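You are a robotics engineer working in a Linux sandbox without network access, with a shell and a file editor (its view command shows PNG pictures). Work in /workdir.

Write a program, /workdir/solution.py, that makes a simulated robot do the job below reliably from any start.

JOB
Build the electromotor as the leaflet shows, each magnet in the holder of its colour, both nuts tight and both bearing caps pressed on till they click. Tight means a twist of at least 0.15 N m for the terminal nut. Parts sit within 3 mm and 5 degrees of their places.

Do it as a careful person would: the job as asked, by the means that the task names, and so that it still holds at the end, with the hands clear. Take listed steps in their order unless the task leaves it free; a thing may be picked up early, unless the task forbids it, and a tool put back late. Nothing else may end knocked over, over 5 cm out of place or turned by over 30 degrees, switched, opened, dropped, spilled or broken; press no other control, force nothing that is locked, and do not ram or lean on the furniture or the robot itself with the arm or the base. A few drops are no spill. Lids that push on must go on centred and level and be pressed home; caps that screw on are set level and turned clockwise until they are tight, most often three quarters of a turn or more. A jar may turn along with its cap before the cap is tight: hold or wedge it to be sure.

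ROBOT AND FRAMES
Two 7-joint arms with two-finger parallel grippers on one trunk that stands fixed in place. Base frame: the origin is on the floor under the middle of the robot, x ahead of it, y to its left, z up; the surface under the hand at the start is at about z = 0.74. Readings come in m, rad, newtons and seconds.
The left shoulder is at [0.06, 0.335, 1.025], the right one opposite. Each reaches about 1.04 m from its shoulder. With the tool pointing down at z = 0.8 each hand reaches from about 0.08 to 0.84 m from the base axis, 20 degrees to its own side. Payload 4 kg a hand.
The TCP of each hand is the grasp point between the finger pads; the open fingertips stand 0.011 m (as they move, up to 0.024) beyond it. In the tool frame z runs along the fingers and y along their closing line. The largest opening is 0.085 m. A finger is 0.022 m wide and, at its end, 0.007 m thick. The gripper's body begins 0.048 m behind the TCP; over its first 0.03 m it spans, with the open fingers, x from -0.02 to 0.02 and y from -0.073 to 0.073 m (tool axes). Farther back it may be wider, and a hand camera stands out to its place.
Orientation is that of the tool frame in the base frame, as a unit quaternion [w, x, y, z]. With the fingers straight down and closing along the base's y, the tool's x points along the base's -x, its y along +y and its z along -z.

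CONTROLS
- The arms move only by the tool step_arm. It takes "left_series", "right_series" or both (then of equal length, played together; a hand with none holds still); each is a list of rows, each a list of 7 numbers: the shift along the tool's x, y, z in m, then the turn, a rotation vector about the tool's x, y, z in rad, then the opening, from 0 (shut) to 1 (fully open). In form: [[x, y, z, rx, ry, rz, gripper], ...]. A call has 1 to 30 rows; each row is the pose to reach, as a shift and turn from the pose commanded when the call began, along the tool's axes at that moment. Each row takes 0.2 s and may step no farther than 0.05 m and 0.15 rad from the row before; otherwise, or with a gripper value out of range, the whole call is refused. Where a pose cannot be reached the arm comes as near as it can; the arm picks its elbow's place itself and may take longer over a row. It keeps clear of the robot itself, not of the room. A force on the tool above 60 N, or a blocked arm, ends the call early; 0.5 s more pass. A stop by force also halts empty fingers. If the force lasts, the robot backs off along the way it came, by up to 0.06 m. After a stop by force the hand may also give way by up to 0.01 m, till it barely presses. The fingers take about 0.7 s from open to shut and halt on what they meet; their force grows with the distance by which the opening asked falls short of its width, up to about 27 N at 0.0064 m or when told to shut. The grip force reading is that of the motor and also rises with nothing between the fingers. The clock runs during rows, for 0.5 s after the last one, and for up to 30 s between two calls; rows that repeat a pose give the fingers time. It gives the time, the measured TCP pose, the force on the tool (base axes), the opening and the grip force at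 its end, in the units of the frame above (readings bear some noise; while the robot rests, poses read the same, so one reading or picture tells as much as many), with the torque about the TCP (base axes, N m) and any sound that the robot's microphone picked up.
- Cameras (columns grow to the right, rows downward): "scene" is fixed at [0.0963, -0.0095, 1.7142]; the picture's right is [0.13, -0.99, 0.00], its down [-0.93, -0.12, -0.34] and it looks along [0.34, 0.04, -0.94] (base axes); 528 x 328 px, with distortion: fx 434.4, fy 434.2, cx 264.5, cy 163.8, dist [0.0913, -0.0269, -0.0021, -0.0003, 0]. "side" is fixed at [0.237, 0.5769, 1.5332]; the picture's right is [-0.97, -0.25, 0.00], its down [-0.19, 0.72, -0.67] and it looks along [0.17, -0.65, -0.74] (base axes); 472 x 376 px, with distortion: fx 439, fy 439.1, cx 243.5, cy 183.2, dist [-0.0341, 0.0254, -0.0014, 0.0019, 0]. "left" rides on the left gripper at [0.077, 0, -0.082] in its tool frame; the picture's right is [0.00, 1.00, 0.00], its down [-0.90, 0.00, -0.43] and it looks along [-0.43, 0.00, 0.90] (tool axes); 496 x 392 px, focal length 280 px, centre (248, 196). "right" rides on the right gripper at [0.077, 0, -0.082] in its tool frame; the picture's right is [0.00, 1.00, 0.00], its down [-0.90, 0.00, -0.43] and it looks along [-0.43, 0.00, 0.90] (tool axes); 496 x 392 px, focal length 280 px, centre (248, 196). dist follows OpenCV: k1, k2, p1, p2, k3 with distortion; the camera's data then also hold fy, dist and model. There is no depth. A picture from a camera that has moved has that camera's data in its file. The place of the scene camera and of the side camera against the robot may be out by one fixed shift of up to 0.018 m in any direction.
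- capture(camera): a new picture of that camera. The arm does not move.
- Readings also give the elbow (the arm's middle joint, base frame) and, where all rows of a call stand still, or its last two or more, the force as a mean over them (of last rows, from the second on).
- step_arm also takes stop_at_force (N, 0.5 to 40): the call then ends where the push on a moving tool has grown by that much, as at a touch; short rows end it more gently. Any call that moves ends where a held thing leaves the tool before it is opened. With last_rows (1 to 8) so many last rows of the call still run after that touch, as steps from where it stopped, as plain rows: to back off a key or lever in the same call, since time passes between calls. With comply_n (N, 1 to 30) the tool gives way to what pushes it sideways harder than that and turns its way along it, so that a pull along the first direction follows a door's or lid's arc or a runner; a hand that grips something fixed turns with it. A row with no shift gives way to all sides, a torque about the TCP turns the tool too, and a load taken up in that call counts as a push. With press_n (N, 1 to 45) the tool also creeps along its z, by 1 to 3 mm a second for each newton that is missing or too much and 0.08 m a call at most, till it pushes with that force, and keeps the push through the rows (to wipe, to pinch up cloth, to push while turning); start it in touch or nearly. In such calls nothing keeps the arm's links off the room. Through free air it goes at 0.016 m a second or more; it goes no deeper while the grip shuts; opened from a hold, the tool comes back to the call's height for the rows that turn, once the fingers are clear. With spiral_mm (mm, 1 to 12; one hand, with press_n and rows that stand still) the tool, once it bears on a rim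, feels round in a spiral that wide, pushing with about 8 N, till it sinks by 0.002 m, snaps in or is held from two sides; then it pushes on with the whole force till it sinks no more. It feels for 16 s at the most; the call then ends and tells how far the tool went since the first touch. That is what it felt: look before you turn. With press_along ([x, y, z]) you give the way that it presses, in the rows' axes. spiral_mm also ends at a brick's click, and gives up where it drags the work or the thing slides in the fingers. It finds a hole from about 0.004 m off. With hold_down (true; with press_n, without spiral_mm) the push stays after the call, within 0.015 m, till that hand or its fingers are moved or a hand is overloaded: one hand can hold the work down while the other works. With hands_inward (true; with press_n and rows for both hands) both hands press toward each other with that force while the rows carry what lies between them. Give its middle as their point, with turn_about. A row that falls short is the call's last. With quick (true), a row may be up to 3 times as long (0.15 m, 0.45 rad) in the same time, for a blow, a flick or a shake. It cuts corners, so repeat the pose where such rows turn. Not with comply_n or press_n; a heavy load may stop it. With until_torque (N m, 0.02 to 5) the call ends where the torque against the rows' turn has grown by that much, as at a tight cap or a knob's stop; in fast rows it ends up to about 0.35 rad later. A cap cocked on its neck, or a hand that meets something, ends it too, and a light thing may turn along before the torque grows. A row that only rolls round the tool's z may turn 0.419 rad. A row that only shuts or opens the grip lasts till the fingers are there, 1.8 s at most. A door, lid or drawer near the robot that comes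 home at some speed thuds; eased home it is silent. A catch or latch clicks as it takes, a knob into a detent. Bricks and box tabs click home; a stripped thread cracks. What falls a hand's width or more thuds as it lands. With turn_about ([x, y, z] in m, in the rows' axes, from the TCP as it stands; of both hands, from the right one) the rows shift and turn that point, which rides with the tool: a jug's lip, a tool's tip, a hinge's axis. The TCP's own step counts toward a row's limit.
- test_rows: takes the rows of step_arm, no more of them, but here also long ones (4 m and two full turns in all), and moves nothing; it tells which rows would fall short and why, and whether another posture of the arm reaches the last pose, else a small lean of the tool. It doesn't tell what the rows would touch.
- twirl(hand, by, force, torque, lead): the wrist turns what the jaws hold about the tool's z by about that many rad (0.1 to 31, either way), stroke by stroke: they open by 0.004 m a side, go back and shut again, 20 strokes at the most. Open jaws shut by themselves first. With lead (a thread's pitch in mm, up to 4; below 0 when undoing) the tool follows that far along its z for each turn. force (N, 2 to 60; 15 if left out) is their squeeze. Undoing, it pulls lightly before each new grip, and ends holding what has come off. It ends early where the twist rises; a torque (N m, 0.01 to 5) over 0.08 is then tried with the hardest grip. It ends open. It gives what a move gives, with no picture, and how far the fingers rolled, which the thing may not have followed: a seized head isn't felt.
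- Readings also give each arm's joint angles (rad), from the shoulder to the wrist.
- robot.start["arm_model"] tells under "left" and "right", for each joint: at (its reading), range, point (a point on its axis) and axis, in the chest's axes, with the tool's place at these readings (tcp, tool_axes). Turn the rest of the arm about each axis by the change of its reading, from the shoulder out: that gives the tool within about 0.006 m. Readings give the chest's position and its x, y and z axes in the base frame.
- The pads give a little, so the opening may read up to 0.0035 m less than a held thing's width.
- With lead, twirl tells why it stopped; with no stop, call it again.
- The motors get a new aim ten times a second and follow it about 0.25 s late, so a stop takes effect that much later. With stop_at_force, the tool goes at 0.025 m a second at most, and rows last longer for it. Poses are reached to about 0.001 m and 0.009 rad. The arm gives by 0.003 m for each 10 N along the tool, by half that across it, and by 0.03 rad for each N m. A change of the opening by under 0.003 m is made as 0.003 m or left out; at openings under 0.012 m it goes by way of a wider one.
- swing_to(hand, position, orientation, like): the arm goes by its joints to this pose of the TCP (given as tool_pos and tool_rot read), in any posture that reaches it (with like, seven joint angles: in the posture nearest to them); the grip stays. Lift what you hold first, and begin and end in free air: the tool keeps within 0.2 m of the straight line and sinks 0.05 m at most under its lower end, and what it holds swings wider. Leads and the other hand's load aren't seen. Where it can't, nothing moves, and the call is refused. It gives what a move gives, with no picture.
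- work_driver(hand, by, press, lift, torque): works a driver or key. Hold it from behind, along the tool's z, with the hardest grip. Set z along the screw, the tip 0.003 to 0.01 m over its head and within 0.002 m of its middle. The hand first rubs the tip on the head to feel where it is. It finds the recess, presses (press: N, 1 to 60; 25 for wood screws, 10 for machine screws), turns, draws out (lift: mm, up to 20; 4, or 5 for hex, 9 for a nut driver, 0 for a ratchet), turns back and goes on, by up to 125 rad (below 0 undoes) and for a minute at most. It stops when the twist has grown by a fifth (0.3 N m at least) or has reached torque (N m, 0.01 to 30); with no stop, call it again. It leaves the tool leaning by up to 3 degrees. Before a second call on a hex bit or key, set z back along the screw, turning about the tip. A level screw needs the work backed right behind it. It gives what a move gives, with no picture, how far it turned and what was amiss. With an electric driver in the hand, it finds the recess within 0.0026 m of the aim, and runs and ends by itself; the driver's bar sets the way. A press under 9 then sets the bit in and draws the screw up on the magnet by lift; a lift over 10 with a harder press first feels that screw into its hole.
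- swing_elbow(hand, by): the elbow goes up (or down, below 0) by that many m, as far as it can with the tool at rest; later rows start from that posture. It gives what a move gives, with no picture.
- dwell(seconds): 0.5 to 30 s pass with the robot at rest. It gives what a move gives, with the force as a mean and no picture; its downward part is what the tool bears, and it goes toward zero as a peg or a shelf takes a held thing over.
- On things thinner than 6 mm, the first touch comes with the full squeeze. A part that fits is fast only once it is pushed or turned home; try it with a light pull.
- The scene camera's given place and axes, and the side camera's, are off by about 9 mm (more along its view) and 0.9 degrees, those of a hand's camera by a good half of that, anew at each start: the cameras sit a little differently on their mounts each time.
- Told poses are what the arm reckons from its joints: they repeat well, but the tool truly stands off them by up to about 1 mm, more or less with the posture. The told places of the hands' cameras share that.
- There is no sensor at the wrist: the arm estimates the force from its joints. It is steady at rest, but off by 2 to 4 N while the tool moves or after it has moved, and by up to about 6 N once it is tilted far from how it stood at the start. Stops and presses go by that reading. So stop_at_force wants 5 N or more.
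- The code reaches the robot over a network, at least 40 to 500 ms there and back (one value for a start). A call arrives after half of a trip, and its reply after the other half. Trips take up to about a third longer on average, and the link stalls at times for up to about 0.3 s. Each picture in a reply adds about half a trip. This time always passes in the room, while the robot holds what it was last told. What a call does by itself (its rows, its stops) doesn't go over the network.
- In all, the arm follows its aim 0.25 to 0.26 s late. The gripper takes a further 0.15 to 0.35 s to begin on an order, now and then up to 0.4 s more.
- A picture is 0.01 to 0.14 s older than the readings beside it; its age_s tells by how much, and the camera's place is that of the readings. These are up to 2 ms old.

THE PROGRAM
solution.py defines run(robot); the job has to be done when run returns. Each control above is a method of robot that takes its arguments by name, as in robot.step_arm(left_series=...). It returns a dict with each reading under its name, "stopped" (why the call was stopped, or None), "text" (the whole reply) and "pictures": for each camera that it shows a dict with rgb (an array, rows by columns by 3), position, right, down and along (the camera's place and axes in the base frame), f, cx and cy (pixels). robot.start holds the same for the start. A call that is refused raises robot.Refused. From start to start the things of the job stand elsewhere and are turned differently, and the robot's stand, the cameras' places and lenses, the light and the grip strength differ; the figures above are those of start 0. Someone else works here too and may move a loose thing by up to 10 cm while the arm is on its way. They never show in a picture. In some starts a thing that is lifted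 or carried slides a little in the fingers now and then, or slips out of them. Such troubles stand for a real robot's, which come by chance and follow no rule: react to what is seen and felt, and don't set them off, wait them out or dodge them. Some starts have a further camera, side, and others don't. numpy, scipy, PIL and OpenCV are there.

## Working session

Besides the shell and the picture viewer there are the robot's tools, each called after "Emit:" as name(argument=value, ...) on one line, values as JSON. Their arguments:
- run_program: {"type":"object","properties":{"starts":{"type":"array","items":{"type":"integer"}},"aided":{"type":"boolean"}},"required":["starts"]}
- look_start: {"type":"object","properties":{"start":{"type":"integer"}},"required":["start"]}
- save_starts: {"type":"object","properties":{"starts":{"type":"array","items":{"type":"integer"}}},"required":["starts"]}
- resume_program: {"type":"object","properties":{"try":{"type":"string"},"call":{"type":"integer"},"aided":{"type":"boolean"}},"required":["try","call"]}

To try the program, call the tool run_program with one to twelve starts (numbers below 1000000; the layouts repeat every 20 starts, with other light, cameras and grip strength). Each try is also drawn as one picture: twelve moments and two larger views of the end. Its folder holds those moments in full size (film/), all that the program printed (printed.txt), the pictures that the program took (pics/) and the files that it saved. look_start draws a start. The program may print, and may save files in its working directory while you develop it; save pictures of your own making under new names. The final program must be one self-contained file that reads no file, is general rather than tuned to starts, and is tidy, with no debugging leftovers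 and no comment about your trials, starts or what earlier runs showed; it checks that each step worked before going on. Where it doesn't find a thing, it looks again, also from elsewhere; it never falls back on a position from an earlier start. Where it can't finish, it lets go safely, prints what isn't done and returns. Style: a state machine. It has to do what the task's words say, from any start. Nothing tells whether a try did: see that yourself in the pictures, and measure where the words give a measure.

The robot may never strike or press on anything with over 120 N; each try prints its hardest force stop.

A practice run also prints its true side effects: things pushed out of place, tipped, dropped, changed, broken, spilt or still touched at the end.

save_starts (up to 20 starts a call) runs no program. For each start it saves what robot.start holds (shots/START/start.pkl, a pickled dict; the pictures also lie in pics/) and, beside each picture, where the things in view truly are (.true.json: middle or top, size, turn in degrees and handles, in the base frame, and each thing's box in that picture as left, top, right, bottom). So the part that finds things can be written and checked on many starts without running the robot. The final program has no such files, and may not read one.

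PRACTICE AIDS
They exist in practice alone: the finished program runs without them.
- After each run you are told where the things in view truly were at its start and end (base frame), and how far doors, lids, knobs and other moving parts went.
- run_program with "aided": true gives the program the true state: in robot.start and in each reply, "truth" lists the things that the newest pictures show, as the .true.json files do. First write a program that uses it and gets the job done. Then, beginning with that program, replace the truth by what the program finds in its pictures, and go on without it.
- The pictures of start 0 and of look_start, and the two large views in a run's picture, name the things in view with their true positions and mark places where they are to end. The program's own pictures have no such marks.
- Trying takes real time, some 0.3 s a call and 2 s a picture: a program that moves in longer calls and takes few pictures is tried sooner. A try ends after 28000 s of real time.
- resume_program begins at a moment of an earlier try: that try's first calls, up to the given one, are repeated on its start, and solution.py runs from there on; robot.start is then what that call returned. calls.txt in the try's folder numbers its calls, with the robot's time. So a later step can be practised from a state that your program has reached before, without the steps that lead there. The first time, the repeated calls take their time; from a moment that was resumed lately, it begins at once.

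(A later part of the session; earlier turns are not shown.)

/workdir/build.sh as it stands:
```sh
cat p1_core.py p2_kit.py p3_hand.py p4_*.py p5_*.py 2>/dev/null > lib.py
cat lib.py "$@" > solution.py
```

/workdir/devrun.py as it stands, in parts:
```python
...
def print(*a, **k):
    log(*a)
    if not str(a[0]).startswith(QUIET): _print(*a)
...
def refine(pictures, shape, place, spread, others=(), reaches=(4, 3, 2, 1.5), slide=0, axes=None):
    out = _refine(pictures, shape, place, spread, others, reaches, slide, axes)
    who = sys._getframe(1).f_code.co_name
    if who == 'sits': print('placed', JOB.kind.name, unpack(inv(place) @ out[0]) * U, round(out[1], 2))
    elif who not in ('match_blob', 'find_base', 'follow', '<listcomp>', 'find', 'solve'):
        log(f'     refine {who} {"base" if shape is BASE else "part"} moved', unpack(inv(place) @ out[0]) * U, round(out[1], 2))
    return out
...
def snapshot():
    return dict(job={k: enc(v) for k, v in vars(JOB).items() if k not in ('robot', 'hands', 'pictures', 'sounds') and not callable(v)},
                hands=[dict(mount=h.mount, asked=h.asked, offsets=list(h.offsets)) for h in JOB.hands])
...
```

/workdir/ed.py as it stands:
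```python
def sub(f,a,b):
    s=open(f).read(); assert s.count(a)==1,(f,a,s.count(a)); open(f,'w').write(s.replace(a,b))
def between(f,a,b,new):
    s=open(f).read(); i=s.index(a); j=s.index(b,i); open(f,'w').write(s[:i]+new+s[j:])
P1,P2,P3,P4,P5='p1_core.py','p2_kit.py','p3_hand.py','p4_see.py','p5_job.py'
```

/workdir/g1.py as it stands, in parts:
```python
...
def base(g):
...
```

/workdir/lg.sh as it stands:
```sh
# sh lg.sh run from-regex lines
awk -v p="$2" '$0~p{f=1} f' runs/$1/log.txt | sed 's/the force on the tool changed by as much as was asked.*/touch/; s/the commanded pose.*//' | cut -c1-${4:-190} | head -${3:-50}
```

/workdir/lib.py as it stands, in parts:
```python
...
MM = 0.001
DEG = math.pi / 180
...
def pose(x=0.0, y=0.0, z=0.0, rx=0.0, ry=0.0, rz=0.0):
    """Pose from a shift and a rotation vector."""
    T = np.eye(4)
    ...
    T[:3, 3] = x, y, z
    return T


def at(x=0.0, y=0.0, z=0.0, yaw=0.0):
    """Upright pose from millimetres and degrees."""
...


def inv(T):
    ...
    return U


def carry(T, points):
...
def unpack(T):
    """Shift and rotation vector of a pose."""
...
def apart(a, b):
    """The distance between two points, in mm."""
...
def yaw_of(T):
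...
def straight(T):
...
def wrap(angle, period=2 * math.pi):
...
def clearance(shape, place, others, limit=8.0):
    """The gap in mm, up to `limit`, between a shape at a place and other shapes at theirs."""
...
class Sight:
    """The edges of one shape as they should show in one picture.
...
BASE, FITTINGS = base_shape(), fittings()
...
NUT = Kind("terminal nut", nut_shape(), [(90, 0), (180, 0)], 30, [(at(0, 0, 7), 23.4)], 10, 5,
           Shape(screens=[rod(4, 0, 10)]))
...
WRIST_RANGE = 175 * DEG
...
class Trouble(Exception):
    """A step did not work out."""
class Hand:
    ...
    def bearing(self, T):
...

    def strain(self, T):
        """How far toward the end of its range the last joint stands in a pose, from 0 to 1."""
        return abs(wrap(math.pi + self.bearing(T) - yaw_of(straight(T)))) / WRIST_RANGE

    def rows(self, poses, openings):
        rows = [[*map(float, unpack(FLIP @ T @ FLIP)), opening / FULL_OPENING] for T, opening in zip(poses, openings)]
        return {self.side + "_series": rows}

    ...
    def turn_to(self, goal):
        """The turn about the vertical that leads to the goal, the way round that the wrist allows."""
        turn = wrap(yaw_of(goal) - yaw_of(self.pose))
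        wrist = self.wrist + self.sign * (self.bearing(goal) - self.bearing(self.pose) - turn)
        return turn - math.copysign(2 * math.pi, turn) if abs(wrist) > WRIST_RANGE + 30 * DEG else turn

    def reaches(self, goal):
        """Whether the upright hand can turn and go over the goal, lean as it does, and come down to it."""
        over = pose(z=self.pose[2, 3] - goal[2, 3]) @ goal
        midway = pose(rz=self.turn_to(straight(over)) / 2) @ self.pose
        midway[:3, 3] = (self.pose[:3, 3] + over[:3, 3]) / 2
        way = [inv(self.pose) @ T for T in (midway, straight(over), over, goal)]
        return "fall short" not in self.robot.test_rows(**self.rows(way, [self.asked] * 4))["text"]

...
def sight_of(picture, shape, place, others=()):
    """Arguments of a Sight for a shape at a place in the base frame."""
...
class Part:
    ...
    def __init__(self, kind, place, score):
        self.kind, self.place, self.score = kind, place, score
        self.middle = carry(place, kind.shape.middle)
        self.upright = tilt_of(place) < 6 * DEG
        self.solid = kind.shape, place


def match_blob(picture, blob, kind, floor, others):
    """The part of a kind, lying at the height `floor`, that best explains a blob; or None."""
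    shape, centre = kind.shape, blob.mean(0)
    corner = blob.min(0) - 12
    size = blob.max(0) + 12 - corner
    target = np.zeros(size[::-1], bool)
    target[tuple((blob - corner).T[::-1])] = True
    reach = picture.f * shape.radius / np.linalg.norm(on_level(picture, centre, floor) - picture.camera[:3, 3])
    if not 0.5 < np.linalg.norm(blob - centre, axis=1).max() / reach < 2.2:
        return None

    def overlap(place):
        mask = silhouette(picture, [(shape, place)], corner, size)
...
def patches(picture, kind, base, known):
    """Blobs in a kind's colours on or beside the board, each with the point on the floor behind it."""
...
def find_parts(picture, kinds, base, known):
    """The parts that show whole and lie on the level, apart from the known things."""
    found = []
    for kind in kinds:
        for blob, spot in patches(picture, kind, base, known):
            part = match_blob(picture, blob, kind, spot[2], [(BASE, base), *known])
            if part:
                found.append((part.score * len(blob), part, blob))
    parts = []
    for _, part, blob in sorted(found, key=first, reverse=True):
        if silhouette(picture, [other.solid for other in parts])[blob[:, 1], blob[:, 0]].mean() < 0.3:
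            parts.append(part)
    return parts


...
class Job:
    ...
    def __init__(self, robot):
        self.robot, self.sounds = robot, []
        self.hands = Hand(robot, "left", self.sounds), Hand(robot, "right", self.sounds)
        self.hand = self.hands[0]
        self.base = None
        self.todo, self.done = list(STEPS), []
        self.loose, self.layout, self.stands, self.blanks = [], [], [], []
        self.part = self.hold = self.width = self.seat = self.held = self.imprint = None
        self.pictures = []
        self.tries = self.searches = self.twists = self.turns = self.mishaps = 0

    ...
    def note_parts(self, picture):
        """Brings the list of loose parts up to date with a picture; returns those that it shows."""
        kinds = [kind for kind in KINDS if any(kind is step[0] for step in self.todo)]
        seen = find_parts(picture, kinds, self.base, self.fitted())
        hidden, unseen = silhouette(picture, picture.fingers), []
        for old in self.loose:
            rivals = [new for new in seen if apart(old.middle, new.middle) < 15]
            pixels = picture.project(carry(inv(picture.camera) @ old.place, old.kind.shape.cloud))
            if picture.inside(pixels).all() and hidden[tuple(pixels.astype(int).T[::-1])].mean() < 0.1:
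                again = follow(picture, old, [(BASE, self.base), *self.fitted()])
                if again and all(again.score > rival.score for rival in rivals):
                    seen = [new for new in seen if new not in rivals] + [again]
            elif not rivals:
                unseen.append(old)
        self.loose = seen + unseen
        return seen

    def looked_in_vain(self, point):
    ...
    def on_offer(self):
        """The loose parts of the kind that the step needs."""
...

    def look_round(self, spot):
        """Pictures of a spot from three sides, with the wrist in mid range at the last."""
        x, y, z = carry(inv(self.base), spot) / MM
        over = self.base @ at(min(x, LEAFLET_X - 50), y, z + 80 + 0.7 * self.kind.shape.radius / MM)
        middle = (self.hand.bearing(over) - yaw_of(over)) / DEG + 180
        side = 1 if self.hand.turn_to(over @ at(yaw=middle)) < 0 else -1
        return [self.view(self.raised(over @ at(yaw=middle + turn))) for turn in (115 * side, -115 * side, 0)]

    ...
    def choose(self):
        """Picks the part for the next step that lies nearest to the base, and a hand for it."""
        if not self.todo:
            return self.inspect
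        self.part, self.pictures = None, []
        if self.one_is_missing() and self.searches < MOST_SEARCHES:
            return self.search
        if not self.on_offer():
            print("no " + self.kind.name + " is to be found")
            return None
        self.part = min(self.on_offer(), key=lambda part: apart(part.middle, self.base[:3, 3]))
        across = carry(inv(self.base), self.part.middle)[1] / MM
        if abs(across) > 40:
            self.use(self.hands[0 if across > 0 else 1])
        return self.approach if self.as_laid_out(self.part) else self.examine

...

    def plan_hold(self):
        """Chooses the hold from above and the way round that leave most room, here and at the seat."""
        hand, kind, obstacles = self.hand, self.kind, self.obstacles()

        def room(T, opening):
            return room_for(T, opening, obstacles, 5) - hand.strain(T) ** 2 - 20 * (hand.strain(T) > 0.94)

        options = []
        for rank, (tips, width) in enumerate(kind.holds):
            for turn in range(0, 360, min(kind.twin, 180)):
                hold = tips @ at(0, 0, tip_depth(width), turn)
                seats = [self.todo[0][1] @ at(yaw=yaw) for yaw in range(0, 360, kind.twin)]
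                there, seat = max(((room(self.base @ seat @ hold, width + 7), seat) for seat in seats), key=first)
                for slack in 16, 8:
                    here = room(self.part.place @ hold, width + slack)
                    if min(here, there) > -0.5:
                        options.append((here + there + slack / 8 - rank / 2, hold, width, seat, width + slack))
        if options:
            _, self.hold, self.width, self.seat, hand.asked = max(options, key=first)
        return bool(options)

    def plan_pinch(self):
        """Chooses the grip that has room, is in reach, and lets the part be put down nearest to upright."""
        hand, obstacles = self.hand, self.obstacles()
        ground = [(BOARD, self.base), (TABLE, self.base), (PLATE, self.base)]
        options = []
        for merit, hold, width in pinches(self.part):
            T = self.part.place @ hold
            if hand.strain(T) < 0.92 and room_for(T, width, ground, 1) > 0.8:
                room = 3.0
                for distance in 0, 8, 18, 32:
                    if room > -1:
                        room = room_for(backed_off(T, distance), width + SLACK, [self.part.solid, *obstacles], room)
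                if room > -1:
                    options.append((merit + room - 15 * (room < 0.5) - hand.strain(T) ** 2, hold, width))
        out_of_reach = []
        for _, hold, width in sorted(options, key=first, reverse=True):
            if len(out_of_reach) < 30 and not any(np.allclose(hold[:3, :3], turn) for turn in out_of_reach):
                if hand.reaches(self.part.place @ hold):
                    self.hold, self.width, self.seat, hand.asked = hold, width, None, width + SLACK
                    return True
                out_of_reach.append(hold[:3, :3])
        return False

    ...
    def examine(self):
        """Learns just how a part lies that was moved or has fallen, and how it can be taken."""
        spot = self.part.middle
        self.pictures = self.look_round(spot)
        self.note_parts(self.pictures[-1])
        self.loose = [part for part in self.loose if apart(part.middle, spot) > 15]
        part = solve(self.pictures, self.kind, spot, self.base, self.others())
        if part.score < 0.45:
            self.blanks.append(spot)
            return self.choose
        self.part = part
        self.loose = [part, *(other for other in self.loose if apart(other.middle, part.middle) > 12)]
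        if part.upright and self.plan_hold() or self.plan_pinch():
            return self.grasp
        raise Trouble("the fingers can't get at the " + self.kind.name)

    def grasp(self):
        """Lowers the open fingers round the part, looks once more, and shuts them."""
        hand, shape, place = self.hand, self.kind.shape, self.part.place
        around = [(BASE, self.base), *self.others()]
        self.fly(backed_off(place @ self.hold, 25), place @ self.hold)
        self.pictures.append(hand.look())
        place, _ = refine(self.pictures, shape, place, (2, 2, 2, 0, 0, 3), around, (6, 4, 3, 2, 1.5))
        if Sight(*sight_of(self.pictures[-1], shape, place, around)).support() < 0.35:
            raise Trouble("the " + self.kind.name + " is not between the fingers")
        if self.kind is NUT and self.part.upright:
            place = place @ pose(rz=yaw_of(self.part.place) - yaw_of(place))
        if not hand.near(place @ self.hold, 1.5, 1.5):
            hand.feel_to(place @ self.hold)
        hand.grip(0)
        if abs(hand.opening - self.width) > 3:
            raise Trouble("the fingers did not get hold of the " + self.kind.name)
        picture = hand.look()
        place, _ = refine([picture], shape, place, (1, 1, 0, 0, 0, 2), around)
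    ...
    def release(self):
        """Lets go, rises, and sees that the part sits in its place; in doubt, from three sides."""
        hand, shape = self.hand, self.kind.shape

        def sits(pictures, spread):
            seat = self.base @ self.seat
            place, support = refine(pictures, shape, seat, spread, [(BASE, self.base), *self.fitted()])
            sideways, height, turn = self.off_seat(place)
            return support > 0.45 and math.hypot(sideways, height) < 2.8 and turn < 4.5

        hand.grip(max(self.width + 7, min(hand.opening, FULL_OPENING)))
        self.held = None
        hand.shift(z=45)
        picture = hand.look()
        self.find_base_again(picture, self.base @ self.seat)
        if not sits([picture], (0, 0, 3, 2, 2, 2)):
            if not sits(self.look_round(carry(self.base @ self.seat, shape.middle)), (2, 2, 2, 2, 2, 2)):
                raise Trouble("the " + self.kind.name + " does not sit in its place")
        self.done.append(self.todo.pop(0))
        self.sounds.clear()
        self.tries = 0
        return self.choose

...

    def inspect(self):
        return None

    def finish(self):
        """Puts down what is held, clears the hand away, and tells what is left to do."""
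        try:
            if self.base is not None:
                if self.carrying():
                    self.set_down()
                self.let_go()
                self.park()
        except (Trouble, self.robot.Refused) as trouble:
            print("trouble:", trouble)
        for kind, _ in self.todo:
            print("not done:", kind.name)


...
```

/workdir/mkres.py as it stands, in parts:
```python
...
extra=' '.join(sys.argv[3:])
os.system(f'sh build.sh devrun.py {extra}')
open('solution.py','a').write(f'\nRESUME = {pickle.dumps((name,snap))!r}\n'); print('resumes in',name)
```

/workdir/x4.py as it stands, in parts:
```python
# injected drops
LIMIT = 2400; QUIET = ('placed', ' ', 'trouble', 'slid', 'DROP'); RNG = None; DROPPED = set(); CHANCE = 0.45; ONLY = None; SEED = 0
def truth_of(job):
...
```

View /workdir/v/a.png

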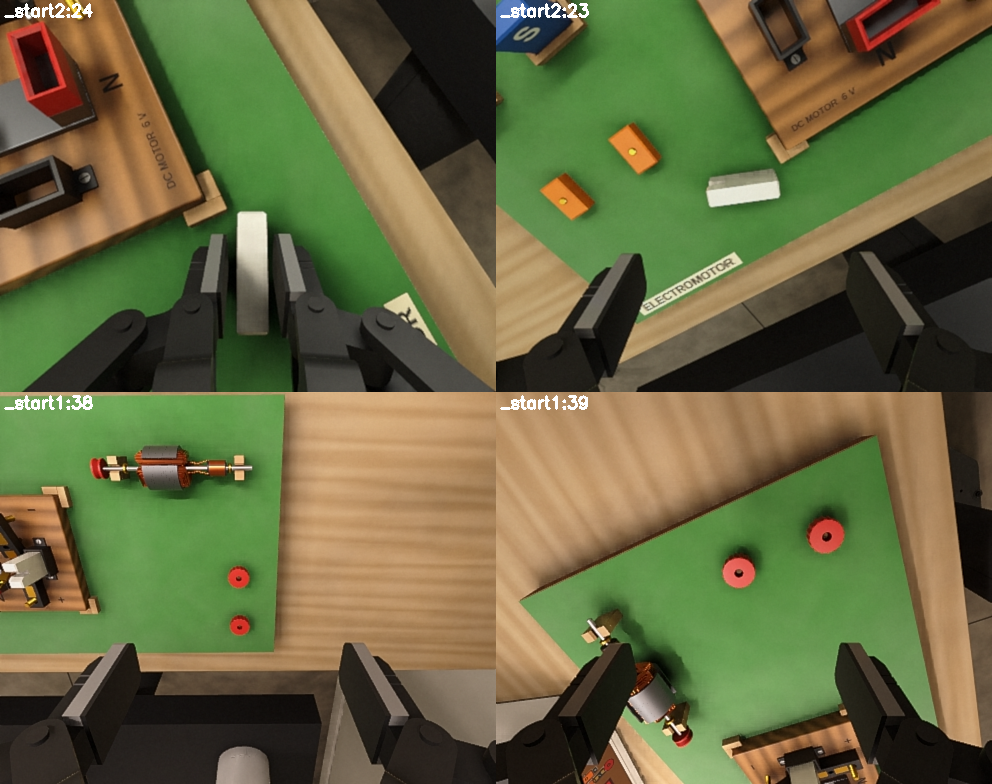

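```bash
cd /workdir && sh lg.sh 025_start6 "^choose call 271" 22 260; grep -n "seen" runs/025_start6/log.txt | tail -12 | cut -c1-250;  sh lg.sh 025_start6 "^choose call 182" 8 260; sh lg.sh 025_start4 "^DROP brush holder tr" 12 220
```

```text
choose call 271 t=641.5 bearing cap left [  0.  -58.2 131.    0.4  -0.3  90.1] open 36.0 wrist 29
examine call 272 t=645.1 bearing cap right [  23.9 -270.   222.1    0.5   -0.2  179.8] open 84.8 wrist 3
   [274 shot 66]
   [277 shot 67]
   [279 shot 68]
     seen ng cap t90 [93, -264, 15] 90 s0.35
     solved [  40. -176.  108.] from [  92. -189.    7.] tilt 143 s0.06
choose call 279 t=660.8 bearing cap right [  91.5 -189.3  100.3   -0.2    0.5 -157.6] open 84.8 wrist 22
approach call 280 t=666.6 bearing cap left [  26.3  270.6  219.6    0.1   -0.5 -179.9] open 84.8 wrist -5
   [282 shot 69]
     seen ng cap t0 [-11, 235, 7] 0 s0.85; magnet t0 [68, 166, 21] 0 s0.70; magnet t0 [68, 240, 21] -180 s0.62
grasp call 282 t=669.9 bearing cap left [-12.4 235.  111.6   0.4   0.2  90.2] open 44.9 wrist 67
   [285 shot 70]
     refine grasp part moved [-0.04 -0.22  0.24  0.    0.   -0.3 ] 0.83
   [287 shot 71]
     refine grasp part moved [0.27 0.13 0.   0.   0.   0.68] 0.95
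align call 287 t=678.1 bearing cap left [-11.4 234.7  27.   -0.1  -0.2  90.8] open 28.8 wrist 59
   [291 shot 72]
     in hand [ 0.95  0.06 -1.12] [ 0.09 -1.45 -0.31] 0.95
     refine find_base_again base moved [ 0.02 -0.07  0.48 -0.   -0.   -0.09] 0.73
insert call 291 t=683.5 bearing cap left [ -0.5  54.7 101.4   0.4  -1.1  90. ] open 28.8 wrist 40
   [292 step_arm t=686.8] stopped in row 8 (left hand): touch
88:     seen al nut t0 [-26, -267, 7] -0 s0.94; holder t0 [-27, -206, 25] -0 s0.64; al nut t0 [-91, -266, 7] 1 s0.94; holder t0 [-26, -151, 26] -0 s0.85
102:     seen al nut t0 [-26, -266, 7] -1 s0.92; holder t0 [-27, -151, 25] 0 s0.72; al nut t0 [-91, -266, 7] 16 s0.89; holder t0 [-27, -205, 25] 0 s0.81
111:     seen ng cap t0 [94, -191, 7] -4 s0.49; holder t0 [-26, -206, 25] -0 s0.59; al nut t0 [-91, -266, 7] 16 s0.94; al nut t0 [-25, -266, 7] -3 s0.88; holder t0 [-26, -151, 25] -0 s0.82
135:     seen al nut t0 [-25, -265, 7] 0 s0.93; al nut t0 [-90, -265, 7] 15 s0.54; holder t0 [-26, -205, 25] -0 s0.85
154:     seen al nut t0 [-24, -266, 7] 0 s0.92; al nut t90 [-87, -268, 12] 14 s0.33
179:     seen al nut t0 [-89, -265, 7] 0 s0.92
203:     seen ng cap t0 [93, -188, 6] -11 s0.47; mature t0 [92, -208, 22] -0 s0.65
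222:     seen magnet t0 [68, 165, 20] 1 s0.66; ng cap t0 [-12, 169, 7] 1 s0.91; magnet t0 [68, 238, 20] 169 s0.40; ng cap t0 [-12, 234, 6] -0 s0.84
248:     seen ng cap t90 [93, -264, 15] 90 s0.35
253:     seen ng cap t0 [-11, 235, 7] 0 s0.85; magnet t0 [68, 166, 21] 0 s0.70; magnet t0 [68, 240, 21] -180 s0.62
277:     seen magnet t0 [69, 166, 20] 2 s0.67; magnet t0 [69, 241, 21] -180 s0.72
297:     seen magnet t0 [69, 166, 20] 1 s0.60
choose call 182 t=400.8 terminal nut right [ -43.3  -37.7  101.9   -0.3   -0.  -161.8] open 35.2 wrist 11
examine call 182 t=400.8 terminal nut right [ -43.3  -37.7  101.9   -0.3   -0.  -161.8] open 35.2 wrist 11
   [184 shot 49]
   [186 shot 50]
   [189 shot 51]
     seen al nut t0 [-89, -265, 7] 0 s0.92
     solved [ -89. -265.    7.] from [ -87. -267.   11.] tilt 0 s0.91
grasp call 189 t=418.2 terminal nut right [ -87.  -267.5  100.9    0.1   -0.2 -159. ] open 85.2 wrist 40
DROP brush holder transit 0.25 [ -28. -121.  100.]
trouble: injected drop
recover call 71 t=131.2 brush holder right [ -34.5 -121.4  128.4   -1.4   -0.7  179.7] open 0.0 wrist -35
choose call 72 t=132.4 brush holder right [ -34.5 -121.4  128.4   -1.4   -0.7  179.7] open 0.0 wrist -35
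examine call 72 t=132.4 brush holder right [ -34.5 -121.4  128.4   -1.4   -0.7  179.7] open 0.0 wrist -35
   [74 shot 25]
     truth [([-29, -123, 26], 0), ([-27, -205, 26], 0)]
   [77 shot 26]
     truth [([-29, -123, 26], 0), ([-27, -205, 26], 0)]
   [79 shot 27]
     truth [([-29, -123, 26], 0), ([-27, -205, 26], 0)]
     seen holder t0 [-29, -123, 25] 0 s0.62; al nut t0 [-26, -264, 7] 0 s0.89; al nut t0 [-91, -264, 7] 15 s0.94; holder t0 [-27, -205, 25] 0 s0.79
```

```bash
cd /workdir && python3 - <<'E'
from ed import *
between(P3,'    def strain(self, T):','    def rows(','''    def twist(self, T):
        """About where the last joint stands in a pose."""
        return self.sign * wrap(math.pi + self.bearing(T) - yaw_of(straight(T)))

    def strain(self, T):
        """How far toward the end of its range that is, from 0 to 1."""
        return abs(self.twist(T)) / WRIST_RANGE

''')
between(P3,'        turn = wrap(yaw_of(goal) - yaw_of(self.pose))','    def reaches(','''        turn = wrap(yaw_of(straight(goal)) - yaw_of(straight(self.pose)))
        twist = self.wrist + wrap(self.twist(self.pose) - self.wrist)
        twist += self.sign * (self.bearing(goal) - self.bearing(self.pose) - turn)
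        return turn - math.copysign(2 * math.pi, turn) if abs(twist) > math.pi and abs(turn) > 45 * DEG else turn

''')
between(P5,'        place, _ = refine(self.pictures, shape, place, (2, 2, 2, 0, 0, 3), around','        if self.kind is NUT and self.part.upright','''        place, _ = refine(self.pictures, shape, place, (2, 2, 2, 0, 0, 3), around, (6, 4, 3, 2, 1.5))
        if refine(self.pictures[-1:], shape, place, (1, 1, 1, 1, 1, 2), around)[1] < 0.35:
            raise Trouble("the " + self.kind.name + " is not between the fingers")
''')
sub(P5,'''        seen = find_parts(picture, kinds, self.base, self.fitted())
''','''        seen = find_parts(picture, kinds, self.base, [*self.fitted(), *self.stands])
''')
sub(P5,'''        self.loose = seen + unseen
        return seen
''','''        self.loose = without_doubles(seen + unseen)
        return [part for part in seen if part in self.loose]
''')
sub(P5,'''        self.loose = [part, *(other for other in self.loose if apart(other.middle, part.middle) > 12)]
''','''        self.loose = [part, *(other for other in self.loose if not other.overlaps(part))]
''')
sub(P5,'''        self.part = min(self.on_offer(), key=lambda part: apart(part.middle, self.base[:3, 3]))
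''','''        self.part = min(self.on_offer(), key=lambda part: (part.score < 0.5, apart(part.middle, self.base[:3, 3])))
''')
sub(P4,'''        self.solid = kind.shape, place

''','''        self.solid = kind.shape, place

    def overlaps(self, other):
        return apart(self.middle, other.middle) < 10 or clearance(*self.solid, [other.solid]) < -3


def without_doubles(parts):
    """Of parts that take up the same room, only the one that explains most stays."""
    kept = []
    for part in sorted(parts, key=lambda part: -part.score * part.kind.shape.radius):
        if not any(part.overlaps(other) for other in kept):
            kept.append(part)
    return kept

''')
sub(P4,'''        for blob, spot in patches(picture, kind, base, known):
            part = match_blob(picture, blob, kind, spot[2], [(BASE, base), *known])
''','''        others = [thing for thing in known if thing[0] is not kind.stand]
        for blob, spot in patches(picture, kind, base, others):
            part = match_blob(picture, blob, kind, spot[2], [(BASE, base), *others])
''')
# vary plans after a failure
sub(P5,"options.append((here + there + slack / 8 - rank / 2, hold, width, seat, width + slack))","options.append((here + there + slack / 8 - rank / 2 + self.whim(), hold, width, seat, width + slack))")
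sub(P5,"options.append((merit + room - 15 * (room < 0.5) - hand.strain(T) ** 2, hold, width))","options.append((merit + room - 15 * (room < 0.5) - hand.strain(T) ** 2 + self.whim(), hold, width))")
sub(P5,'''    def plan_hold(self):''','''    def whim(self):
        """A random merit that grows with the failed tries, so that the same plan isn't made over and over."""
        return self.chance.uniform(0, max(self.tries - 3, 0))

    def plan_hold(self):''')
sub(P5,'''        self.robot, self.sounds = robot, []
''','''        self.robot, self.sounds, self.chance = robot, [], np.random.default_rng(0)
''')
sub('devrun.py',"('robot', 'hands', 'pictures', 'sounds')","('robot', 'hands', 'pictures', 'sounds', 'chance')")
between(P5,'    def inspect(self):','    def finish(self):','''    def inspect(self):
        """Looks at the finished motor from three sides, to see that all still sits in its place."""
        pictures = self.look_round(self.base @ at(z=40)[:, 3], 70)
        fitted = self.fitted()
        for kind, seat in self.done:
            others = [(BASE, self.base), *(thing for thing in fitted if not np.allclose(thing[1], self.base @ seat))]
            place, support = refine(pictures, kind.shape, self.base @ seat, (1, 1, 1, 1, 1, 1), others)
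            print("  inspect", kind.name, unpack(inv(self.base @ seat) @ place) * U, round(support, 2),
                  [len(Sight(*sight_of(p, kind.shape, place, others)).points) for p in pictures])
        return None

'''.replace("self.base @ at(z=40)[:, 3]","(self.base @ at(z=40))[:3, 3]"))
sub(P5,'''    def look_round(self, spot):''','''    def look_round(self, spot, radius):''')
sub(P5,"z + 80 + 0.7 * self.kind.shape.radius / MM)","z + 80 + 0.7 * radius / MM)")
sub(P5,"self.pictures = self.look_round(spot)","self.pictures = self.look_round(spot, self.kind.shape.radius)")
sub(P5,"self.look_round(carry(self.base @ self.seat, shape.middle))","self.look_round(carry(self.base @ self.seat, shape.middle), shape.radius)")
sub(P5,"[:3, 3], 70)","[:3, 3], 70 * MM)")
sub('x4.py',"SEED = 0","SEED = 0")
E
grep -n "kind.name" devrun.py | head; sh build.sh devrun.py x4.py; python3 -c "import solution"
```

```text
41:    if who == 'sits': print('placed', JOB.kind.name, unpack(inv(place) @ out[0]) * U, round(out[1], 2))
60:    log('     seen', '; '.join(f'{p.kind.name[-6:]} t{tilt_of(p.place)/DEG:.0f} {(carry(inv(self.base), p.middle)*1e3).round().astype(int).tolist()} {yaw_of(p.place)/DEG:.0f} s{p.score:.2f}' for p in seen))
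```

Emit:
run_program(starts=[1,2,5,7,8,9,10,11], aided=true)

```text
start 1: the program ran to its end; ended at 1295 s after 601 calls; force stops 0; side effects: none; picture: runs/026_start1/film.png
truly, at the start (base frame, m): bearing post middle [0.39, 0.17, 0.789], turned -90.0 degrees; bearing post middle [0.39, 0.105, 0.789], turned -90.0 degrees; wound armature middle [0.56, -0.273, 0.787], turned 0.0 degrees; red magnet block middle [0.54, 0.175, 0.785], turned -90.0 degrees; blue magnet block middle [0.54, 0.1, 0.785], turned -90.0 degrees; brush holder middle [0.444, -0.215, 0.79], turned -90.0 degrees; brush holder middle [0.444, -0.27, 0.79], turned -90.0 degrees; bearing cap middle [0.46, 0.17, 0.772], turned -90.0 degrees; bearing cap middle [0.46, 0.105, 0.772], turned -90.0 degrees; terminal nut middle [0.38, -0.33, 0.772], turned -90.0 degrees; terminal nut middle [0.445, -0.33, 0.772], turned -90.0 degrees; motor base middle [0.47, -0.065, 0.786], turned -90.0 degrees; electromotor board middle [0.475, -0.075, 0.765], turned -90.0 degrees
truly, at the end (base frame, m): bearing post middle [0.47, -0.01, 0.805], turned -89.0 degrees; bearing post middle [0.47, -0.123, 0.805], turned -90.0 degrees; wound armature middle [0.471, -0.064, 0.819], turned 0.0 degrees; red magnet block middle [0.468, 0.195, 0.77], turned -28.0 degrees; blue magnet block middle [0.54, 0.1, 0.785], turned -90.0 degrees; brush holder middle [0.44, -0.104, 0.806], turned -89.0 degrees; brush holder middle [0.501, -0.103, 0.806], turned 91.0 degrees; bearing cap middle [0.47, -0.01, 0.832], turned -89.0 degrees; bearing cap middle [0.47, -0.123, 0.832], turned -90.0 degrees; terminal nut middle [0.514, -0.103, 0.8], turned -171.0 degrees; terminal nut middle [0.426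, -0.103, 0.8], turned 50.0 degrees; motor base middle [0.47, -0.065, 0.786], turned -90.0 degrees; electromotor board middle [0.475, -0.075, 0.765], turned -90.0 degrees; electromotor leaflet middle [0.793, -0.076, 0.873], turned -105.0 degrees
no red magnet is to be found
not done: red magnet
not done: blue magnet
robot time 1294.5 real 817 calls 601

start 2: the program ran to its end; ended at 1160 s after 457 calls; force stops 0; side effects: none; picture: runs/026_start2/film.png
truly, at the start (base frame, m): bearing post middle [0.39, 0.22, 0.789], turned -90.0 degrees; bearing post middle [0.39, 0.155, 0.789], turned -90.0 degrees; wound armature middle [0.56, -0.223, 0.787], turned 0.0 degrees; red magnet block middle [0.54, 0.225, 0.785], turned -90.0 degrees; blue magnet block middle [0.54, 0.15, 0.785], turned -90.0 degrees; brush holder middle [0.444, -0.165, 0.79], turned -90.0 degrees; brush holder middle [0.444, -0.22, 0.79], turned -90.0 degrees; bearing cap middle [0.46, 0.22, 0.772], turned -90.0 degrees; bearing cap middle [0.46, 0.155, 0.772], turned -90.0 degrees; terminal nut middle [0.38, -0.28, 0.772], turned -90.0 degrees; terminal nut middle [0.445, -0.28, 0.772], turned -90.0 degrees; motor base middle [0.47, -0.015, 0.786], turned -90.0 degrees; electromotor board middle [0.475, -0.025, 0.765], turned -90.0 degrees
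truly, at the end (base frame, m): bearing post middle [0.47, 0.04, 0.805], turned 90.0 degrees; bearing post middle [0.47, -0.073, 0.805], turned -90.0 degrees; wound armature middle [0.651, -0.011, 0.759], turned 163.0 degrees; red magnet block middle [0.54, 0.225, 0.785], turned -90.0 degrees; blue magnet block middle [0.54, 0.15, 0.785], turned -90.0 degrees; brush holder middle [0.44, -0.053, 0.806], turned -91.0 degrees; brush holder middle [0.5, -0.053, 0.806], turned 89.0 degrees; bearing cap middle [0.46, 0.22, 0.772], turned -90.0 degrees; bearing cap middle [0.46, 0.155, 0.772], turned -90.0 degrees; terminal nut middle [0.514, -0.053, 0.8], turned 180.0 degrees; terminal nut middle [0.426, -0.053, 0.8], turned -99.0 degrees; motor base middle [0.47, -0.015, 0.786], turned -90.0 degrees; electromotor board middle [0.475, -0.025, 0.765], turned -90.0 degrees; electromotor leaflet middle [0.787, 0.06, 0.873], turned -100.0 degrees
no armature is to be found
not done: armature
not done: bearing cap
not done: bearing cap
not done: red magnet
not done: blue magnet
robot time 1159.4 real 739 calls 457

start 5: the program ran to its end; ended at 776 s after 312 calls; force stops 0; side effects: none; picture: runs/026_start5/film.png
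truly, at the start (base frame, m): bearing post middle [0.34, 0.22, 0.789], turned -90.0 degrees; bearing post middle [0.34, 0.155, 0.789], turned -90.0 degrees; wound armature middle [0.51, -0.223, 0.787], turned 0.0 degrees; red magnet block middle [0.49, 0.225, 0.785], turned -90.0 degrees; blue magnet block middle [0.49, 0.15, 0.785], turned -90.0 degrees; brush holder middle [0.394, -0.165, 0.79], turned -90.0 degrees; brush holder middle [0.394, -0.22, 0.79], turned -90.0 degrees; bearing cap middle [0.41, 0.22, 0.772], turned -90.0 degrees; bearing cap middle [0.41, 0.155, 0.772], turned -90.0 degrees; terminal nut middle [0.33, -0.28, 0.772], turned -90.0 degrees; terminal nut middle [0.395, -0.28, 0.772], turned -90.0 degrees; motor base middle [0.42, -0.015, 0.786], turned -90.0 degrees; electromotor board middle [0.425, -0.025, 0.765], turned -90.0 degrees; electromotor leaflet middle [0.704, 0.101, 0.873], turned -93.0 degrees
truly, at the end (base frame, m): bearing post middle [0.42, 0.04, 0.805], turned -90.0 degrees; bearing post middle [0.419, -0.073, 0.805], turned -90.0 degrees; wound armature middle [0.42, -0.012, 0.819], turned -1.0 degrees; red magnet block middle [0.49, 0.225, 0.785], turned -90.0 degrees; blue magnet block middle [0.49, 0.15, 0.785], turned -90.0 degrees; brush holder middle [0.39, -0.053, 0.806], turned -90.0 degrees; brush holder middle [0.45, -0.053, 0.806], turned 90.0 degrees; bearing cap middle [0.41, 0.22, 0.772], turned -90.0 degrees; bearing cap middle [0.41, 0.155, 0.772], turned -90.0 degrees; terminal nut middle [0.464, -0.053, 0.8], turned -147.0 degrees; terminal nut middle [0.376, -0.052, 0.8], turned -102.0 degrees; electromotor leaflet middle [0.704, 0.101, 0.873], turned -93.0 degrees; motor base middle [0.42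, -0.015, 0.786], turned -90.0 degrees; electromotor board middle [0.425, -0.025, 0.765], turned -90.0 degrees
no armature is to be found
not done: armature
not done: bearing cap
not done: bearing cap
not done: red magnet
not done: blue magnet
robot time 776.1 real 528 calls 312

start 7: the program ran to its end; ended at 977 s after 463 calls; force stops 0; side effects: none; picture: runs/026_start7/film.png
truly, at the start (base frame, m): bearing post middle [0.39, 0.22, 0.789], turned -90.0 degrees; bearing post middle [0.39, 0.155, 0.789], turned -90.0 degrees; wound armature middle [0.56, -0.223, 0.787], turned 0.0 degrees; red magnet block middle [0.54, 0.225, 0.785], turned -90.0 degrees; blue magnet block middle [0.54, 0.15, 0.785], turned -90.0 degrees; brush holder middle [0.444, -0.165, 0.79], turned -90.0 degrees; brush holder middle [0.444, -0.22, 0.79], turned -90.0 degrees; bearing cap middle [0.46, 0.22, 0.772], turned -90.0 degrees; bearing cap middle [0.46, 0.155, 0.772], turned -90.0 degrees; terminal nut middle [0.38, -0.28, 0.772], turned -90.0 degrees; terminal nut middle [0.445, -0.28, 0.772], turned -90.0 degrees; motor base middle [0.47, -0.015, 0.786], turned -90.0 degrees; electromotor board middle [0.475, -0.025, 0.765], turned -90.0 degrees; electromotor leaflet middle [0.793, 0.054, 0.873], turned -79.0 degrees
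truly, at the end (base frame, m): bearing post middle [0.47, 0.039, 0.805], turned -90.0 degrees; bearing post middle [0.47, -0.073, 0.805], turned 90.0 degrees; wound armature middle [0.47, -0.013, 0.819], turned 0.0 degrees; red magnet block middle [0.444, -0.006, 0.815], turned 90.0 degrees; blue magnet block middle [0.496, -0.005, 0.815], turned -91.0 degrees; brush holder middle [0.44, -0.053, 0.806], turned -90.0 degrees; brush holder middle [0.5, -0.053, 0.806], turned 91.0 degrees; bearing cap middle [0.47, 0.039, 0.832], turned -90.0 degrees; bearing cap middle [0.47, -0.073, 0.832], turned -90.0 degrees; terminal nut middle [0.514, -0.053, 0.8], turned -159.0 degrees; terminal nut middle [0.426, -0.053, 0.8], turned -97.0 degrees; motor base middle [0.47, -0.015, 0.786], turned -90.0 degrees; electromotor board middle [0.475, -0.025, 0.765], turned -90.0 degrees; electromotor leaflet middle [0.793, 0.054, 0.873], turned -79.0 degrees
robot time 976.8 real 659 calls 463

start 8: the program ran to its end; ended at 586 s after 291 calls; force stops 0; side effects: none; picture: runs/026_start8/film.png
truly, at the start (base frame, m): bearing post middle [0.34, 0.27, 0.789], turned -90.0 degrees; bearing post middle [0.34, 0.205, 0.789], turned -90.0 degrees; wound armature middle [0.51, -0.173, 0.787], turned 0.0 degrees; red magnet block middle [0.49, 0.275, 0.785], turned -90.0 degrees; blue magnet block middle [0.49, 0.2, 0.785], turned -90.0 degrees; brush holder middle [0.394, -0.115, 0.79], turned -90.0 degrees; brush holder middle [0.394, -0.17, 0.79], turned -90.0 degrees; bearing cap middle [0.41, 0.27, 0.772], turned -90.0 degrees; bearing cap middle [0.41, 0.205, 0.772], turned -90.0 degrees; terminal nut middle [0.33, -0.23, 0.772], turned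 -90.0 degrees; terminal nut middle [0.395, -0.23, 0.772], turned -90.0 degrees; motor base middle [0.42, 0.035, 0.786], turned -90.0 degrees; electromotor board middle [0.425, 0.025, 0.765], turned -90.0 degrees; electromotor leaflet middle [0.739, -0.033, 0.873], turned -90.0 degrees
truly, at the end (base frame, m): bearing post middle [0.419, 0.09, 0.805], turned -90.0 degrees; bearing post middle [0.42, -0.023, 0.805], turned 90.0 degrees; wound armature middle [0.51, -0.173, 0.787], turned 0.0 degrees; red magnet block middle [0.49, 0.275, 0.785], turned -90.0 degrees; blue magnet block middle [0.49, 0.2, 0.785], turned -90.0 degrees; brush holder middle [0.389, -0.003, 0.806], turned -89.0 degrees; brush holder middle [0.451, -0.003, 0.806], turned 89.0 degrees; bearing cap middle [0.41, 0.27, 0.772], turned -90.0 degrees; bearing cap middle [0.411, 0.203, 0.772], turned -88.0 degrees; terminal nut middle [0.33, -0.23, 0.772], turned -90.0 degrees; terminal nut middle [0.395, -0.23, 0.772], turned -90.0 degrees; motor base middle [0.42, 0.035, 0.786], turned -90.0 degrees; electromotor board middle [0.425, 0.025, 0.765], turned -90.0 degrees; electromotor leaflet middle [0.739, -0.033, 0.873], turned -90.0 degrees
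no brush holder is to be found
not done: brush holder
not done: terminal nut
not done: terminal nut
not done: armature
not done: bearing cap
not done: bearing cap
not done: red magnet
not done: blue magnet
robot time 585.5 real 412 calls 290

start 9: the program ran to its end; ended at 881 s after 418 calls; force stops 0; side effects: none; picture: runs/026_start9/film.png
truly, at the start (base frame, m): bearing post middle [0.39, 0.27, 0.789], turned -90.0 degrees; bearing post middle [0.39, 0.205, 0.789], turned -90.0 degrees; wound armature middle [0.56, -0.173, 0.787], turned 0.0 degrees; red magnet block middle [0.54, 0.275, 0.785], turned -90.0 degrees; blue magnet block middle [0.54, 0.2, 0.785], turned -90.0 degrees; brush holder middle [0.444, -0.115, 0.79], turned -90.0 degrees; brush holder middle [0.444, -0.17, 0.79], turned -90.0 degrees; bearing cap middle [0.46, 0.27, 0.772], turned -90.0 degrees; bearing cap middle [0.46, 0.205, 0.772], turned -90.0 degrees; terminal nut middle [0.38, -0.23, 0.772], turned -90.0 degrees; terminal nut middle [0.445, -0.23, 0.772], turned -90.0 degrees; motor base middle [0.47, 0.035, 0.786], turned -90.0 degrees; electromotor board middle [0.475, 0.025, 0.765], turned -90.0 degrees; electromotor leaflet middle [0.764, 0.112, 0.873], turned -90.0 degrees
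truly, at the end (base frame, m): bearing post middle [0.47, 0.09, 0.805], turned -90.0 degrees; bearing post middle [0.47, -0.023, 0.805], turned -90.0 degrees; wound armature middle [0.47, 0.037, 0.819], turned 0.0 degrees; red magnet block middle [0.444, 0.045, 0.815], turned -90.0 degrees; blue magnet block middle [0.496, 0.045, 0.815], turned 90.0 degrees; brush holder middle [0.44, -0.003, 0.806], turned -90.0 degrees; brush holder middle [0.5, -0.002, 0.806], turned 90.0 degrees; bearing cap middle [0.47, 0.09, 0.832], turned -90.0 degrees; bearing cap middle [0.47, -0.023, 0.832], turned -90.0 degrees; terminal nut middle [0.514, -0.003, 0.8], turned 168.0 degrees; terminal nut middle [0.426, -0.003, 0.8], turned -101.0 degrees; motor base middle [0.47, 0.035, 0.786], turned -90.0 degrees; electromotor board middle [0.475, 0.025, 0.765], turned -90.0 degrees; electromotor leaflet middle [0.764, 0.112, 0.873], turned -90.0 degrees
robot time 881.1 real 589 calls 418

start 10: the program ran to its end; ended at 1300 s after 620 calls; force stops 0; side effects: none; picture: runs/026_start10/film.png
truly, at the start (base frame, m): bearing post middle [0.44, 0.22, 0.789], turned -90.0 degrees; bearing post middle [0.44, 0.155, 0.789], turned -90.0 degrees; wound armature middle [0.61, -0.223, 0.787], turned 0.0 degrees; red magnet block middle [0.59, 0.225, 0.785], turned -90.0 degrees; blue magnet block middle [0.59, 0.15, 0.785], turned -90.0 degrees; brush holder middle [0.494, -0.165, 0.79], turned -90.0 degrees; brush holder middle [0.494, -0.22, 0.79], turned -90.0 degrees; bearing cap middle [0.51, 0.22, 0.772], turned -90.0 degrees; bearing cap middle [0.51, 0.155, 0.772], turned -90.0 degrees; terminal nut middle [0.43, -0.28, 0.772], turned -90.0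 degrees; terminal nut middle [0.495, -0.28, 0.772], turned -90.0 degrees; motor base middle [0.52, -0.015, 0.786], turned -90.0 degrees; electromotor board middle [0.525, -0.025, 0.765], turned -90.0 degrees
truly, at the end (base frame, m): bearing post middle [0.52, -0.073, 0.805], turned -90.0 degrees; bearing post middle [0.52, 0.04, 0.805], turned 91.0 degrees; wound armature middle [0.61, -0.223, 0.787], turned 0.0 degrees; red magnet block middle [0.59, 0.225, 0.785], turned -90.0 degrees; blue magnet block middle [0.59, 0.15, 0.785], turned -90.0 degrees; brush holder middle [0.49, -0.053, 0.806], turned -90.0 degrees; brush holder middle [0.469, -0.177, 0.79], turned -36.0 degrees; bearing cap middle [0.51, 0.22, 0.772], turned -90.0 degrees; bearing cap middle [0.51, 0.155, 0.772], turned -90.0 degrees; terminal nut middle [0.43, -0.28, 0.772], turned -90.0 degrees; terminal nut middle [0.495, -0.28, 0.772], turned -90.0 degrees; motor base middle [0.52, -0.015, 0.786], turned -90.0 degrees; electromotor board middle [0.525, -0.025, 0.765], turned -90.0 degrees; electromotor leaflet middle [0.83, -0.025, 0.873], turned -79.0 degrees
not done: brush holder
not done: terminal nut
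not done: terminal nut
not done: armature
not done: bearing cap
not done: bearing cap
not done: red magnet
not done: blue magnet
robot time 1299.6 real 870 calls 620

start 11: the program ran to its end; ended at 927 s after 396 calls; force stops 0; side effects: none; picture: runs/026_start11/film.png
truly, at the start (base frame, m): bearing post middle [0.34, 0.32, 0.789], turned -90.0 degrees; bearing post middle [0.34, 0.255, 0.789], turned -90.0 degrees; wound armature middle [0.51, -0.123, 0.787], turned 0.0 degrees; red magnet block middle [0.49, 0.325, 0.785], turned -90.0 degrees; blue magnet block middle [0.49, 0.25, 0.785], turned -90.0 degrees; brush holder middle [0.394, -0.065, 0.79], turned -90.0 degrees; brush holder middle [0.394, -0.12, 0.79], turned -90.0 degrees; bearing cap middle [0.41, 0.32, 0.772], turned -90.0 degrees; bearing cap middle [0.41, 0.255, 0.772], turned -90.0 degrees; terminal nut middle [0.33, -0.18, 0.772], turned -90.0 degrees; terminal nut middle [0.395, -0.18, 0.772], turned -90.0 degrees; motor base middle [0.42, 0.085, 0.786], turned -90.0 degrees; electromotor board middle [0.425, 0.075, 0.765], turned -90.0 degrees; electromotor leaflet middle [0.72, 0.045, 0.873], turned -94.0 degrees
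truly, at the end (base frame, m): bearing post middle [0.421, 0.027, 0.805], turned -90.0 degrees; bearing post middle [0.42, 0.139, 0.805], turned -90.0 degrees; wound armature middle [0.421, 0.087, 0.819], turned 0.0 degrees; red magnet block middle [0.394, 0.095, 0.815], turned -90.0 degrees; blue magnet block middle [0.446, 0.095, 0.815], turned -90.0 degrees; brush holder middle [0.39, 0.047, 0.806], turned -89.0 degrees; brush holder middle [0.451, 0.047, 0.806], turned 91.0 degrees; bearing cap middle [0.42, 0.139, 0.832], turned -90.0 degrees; bearing cap middle [0.421, 0.027, 0.832], turned -90.0 degrees; terminal nut middle [0.464, 0.047, 0.8], turned -178.0 degrees; terminal nut middle [0.376, 0.047, 0.8], turned -96.0 degrees; motor base middle [0.42, 0.085, 0.786], turned -90.0 degrees; electromotor board middle [0.425, 0.075, 0.765], turned -90.0 degrees; electromotor leaflet middle [0.72, 0.045, 0.873], turned -94.0 degrees
robot time 927.1 real 617 calls 396
```

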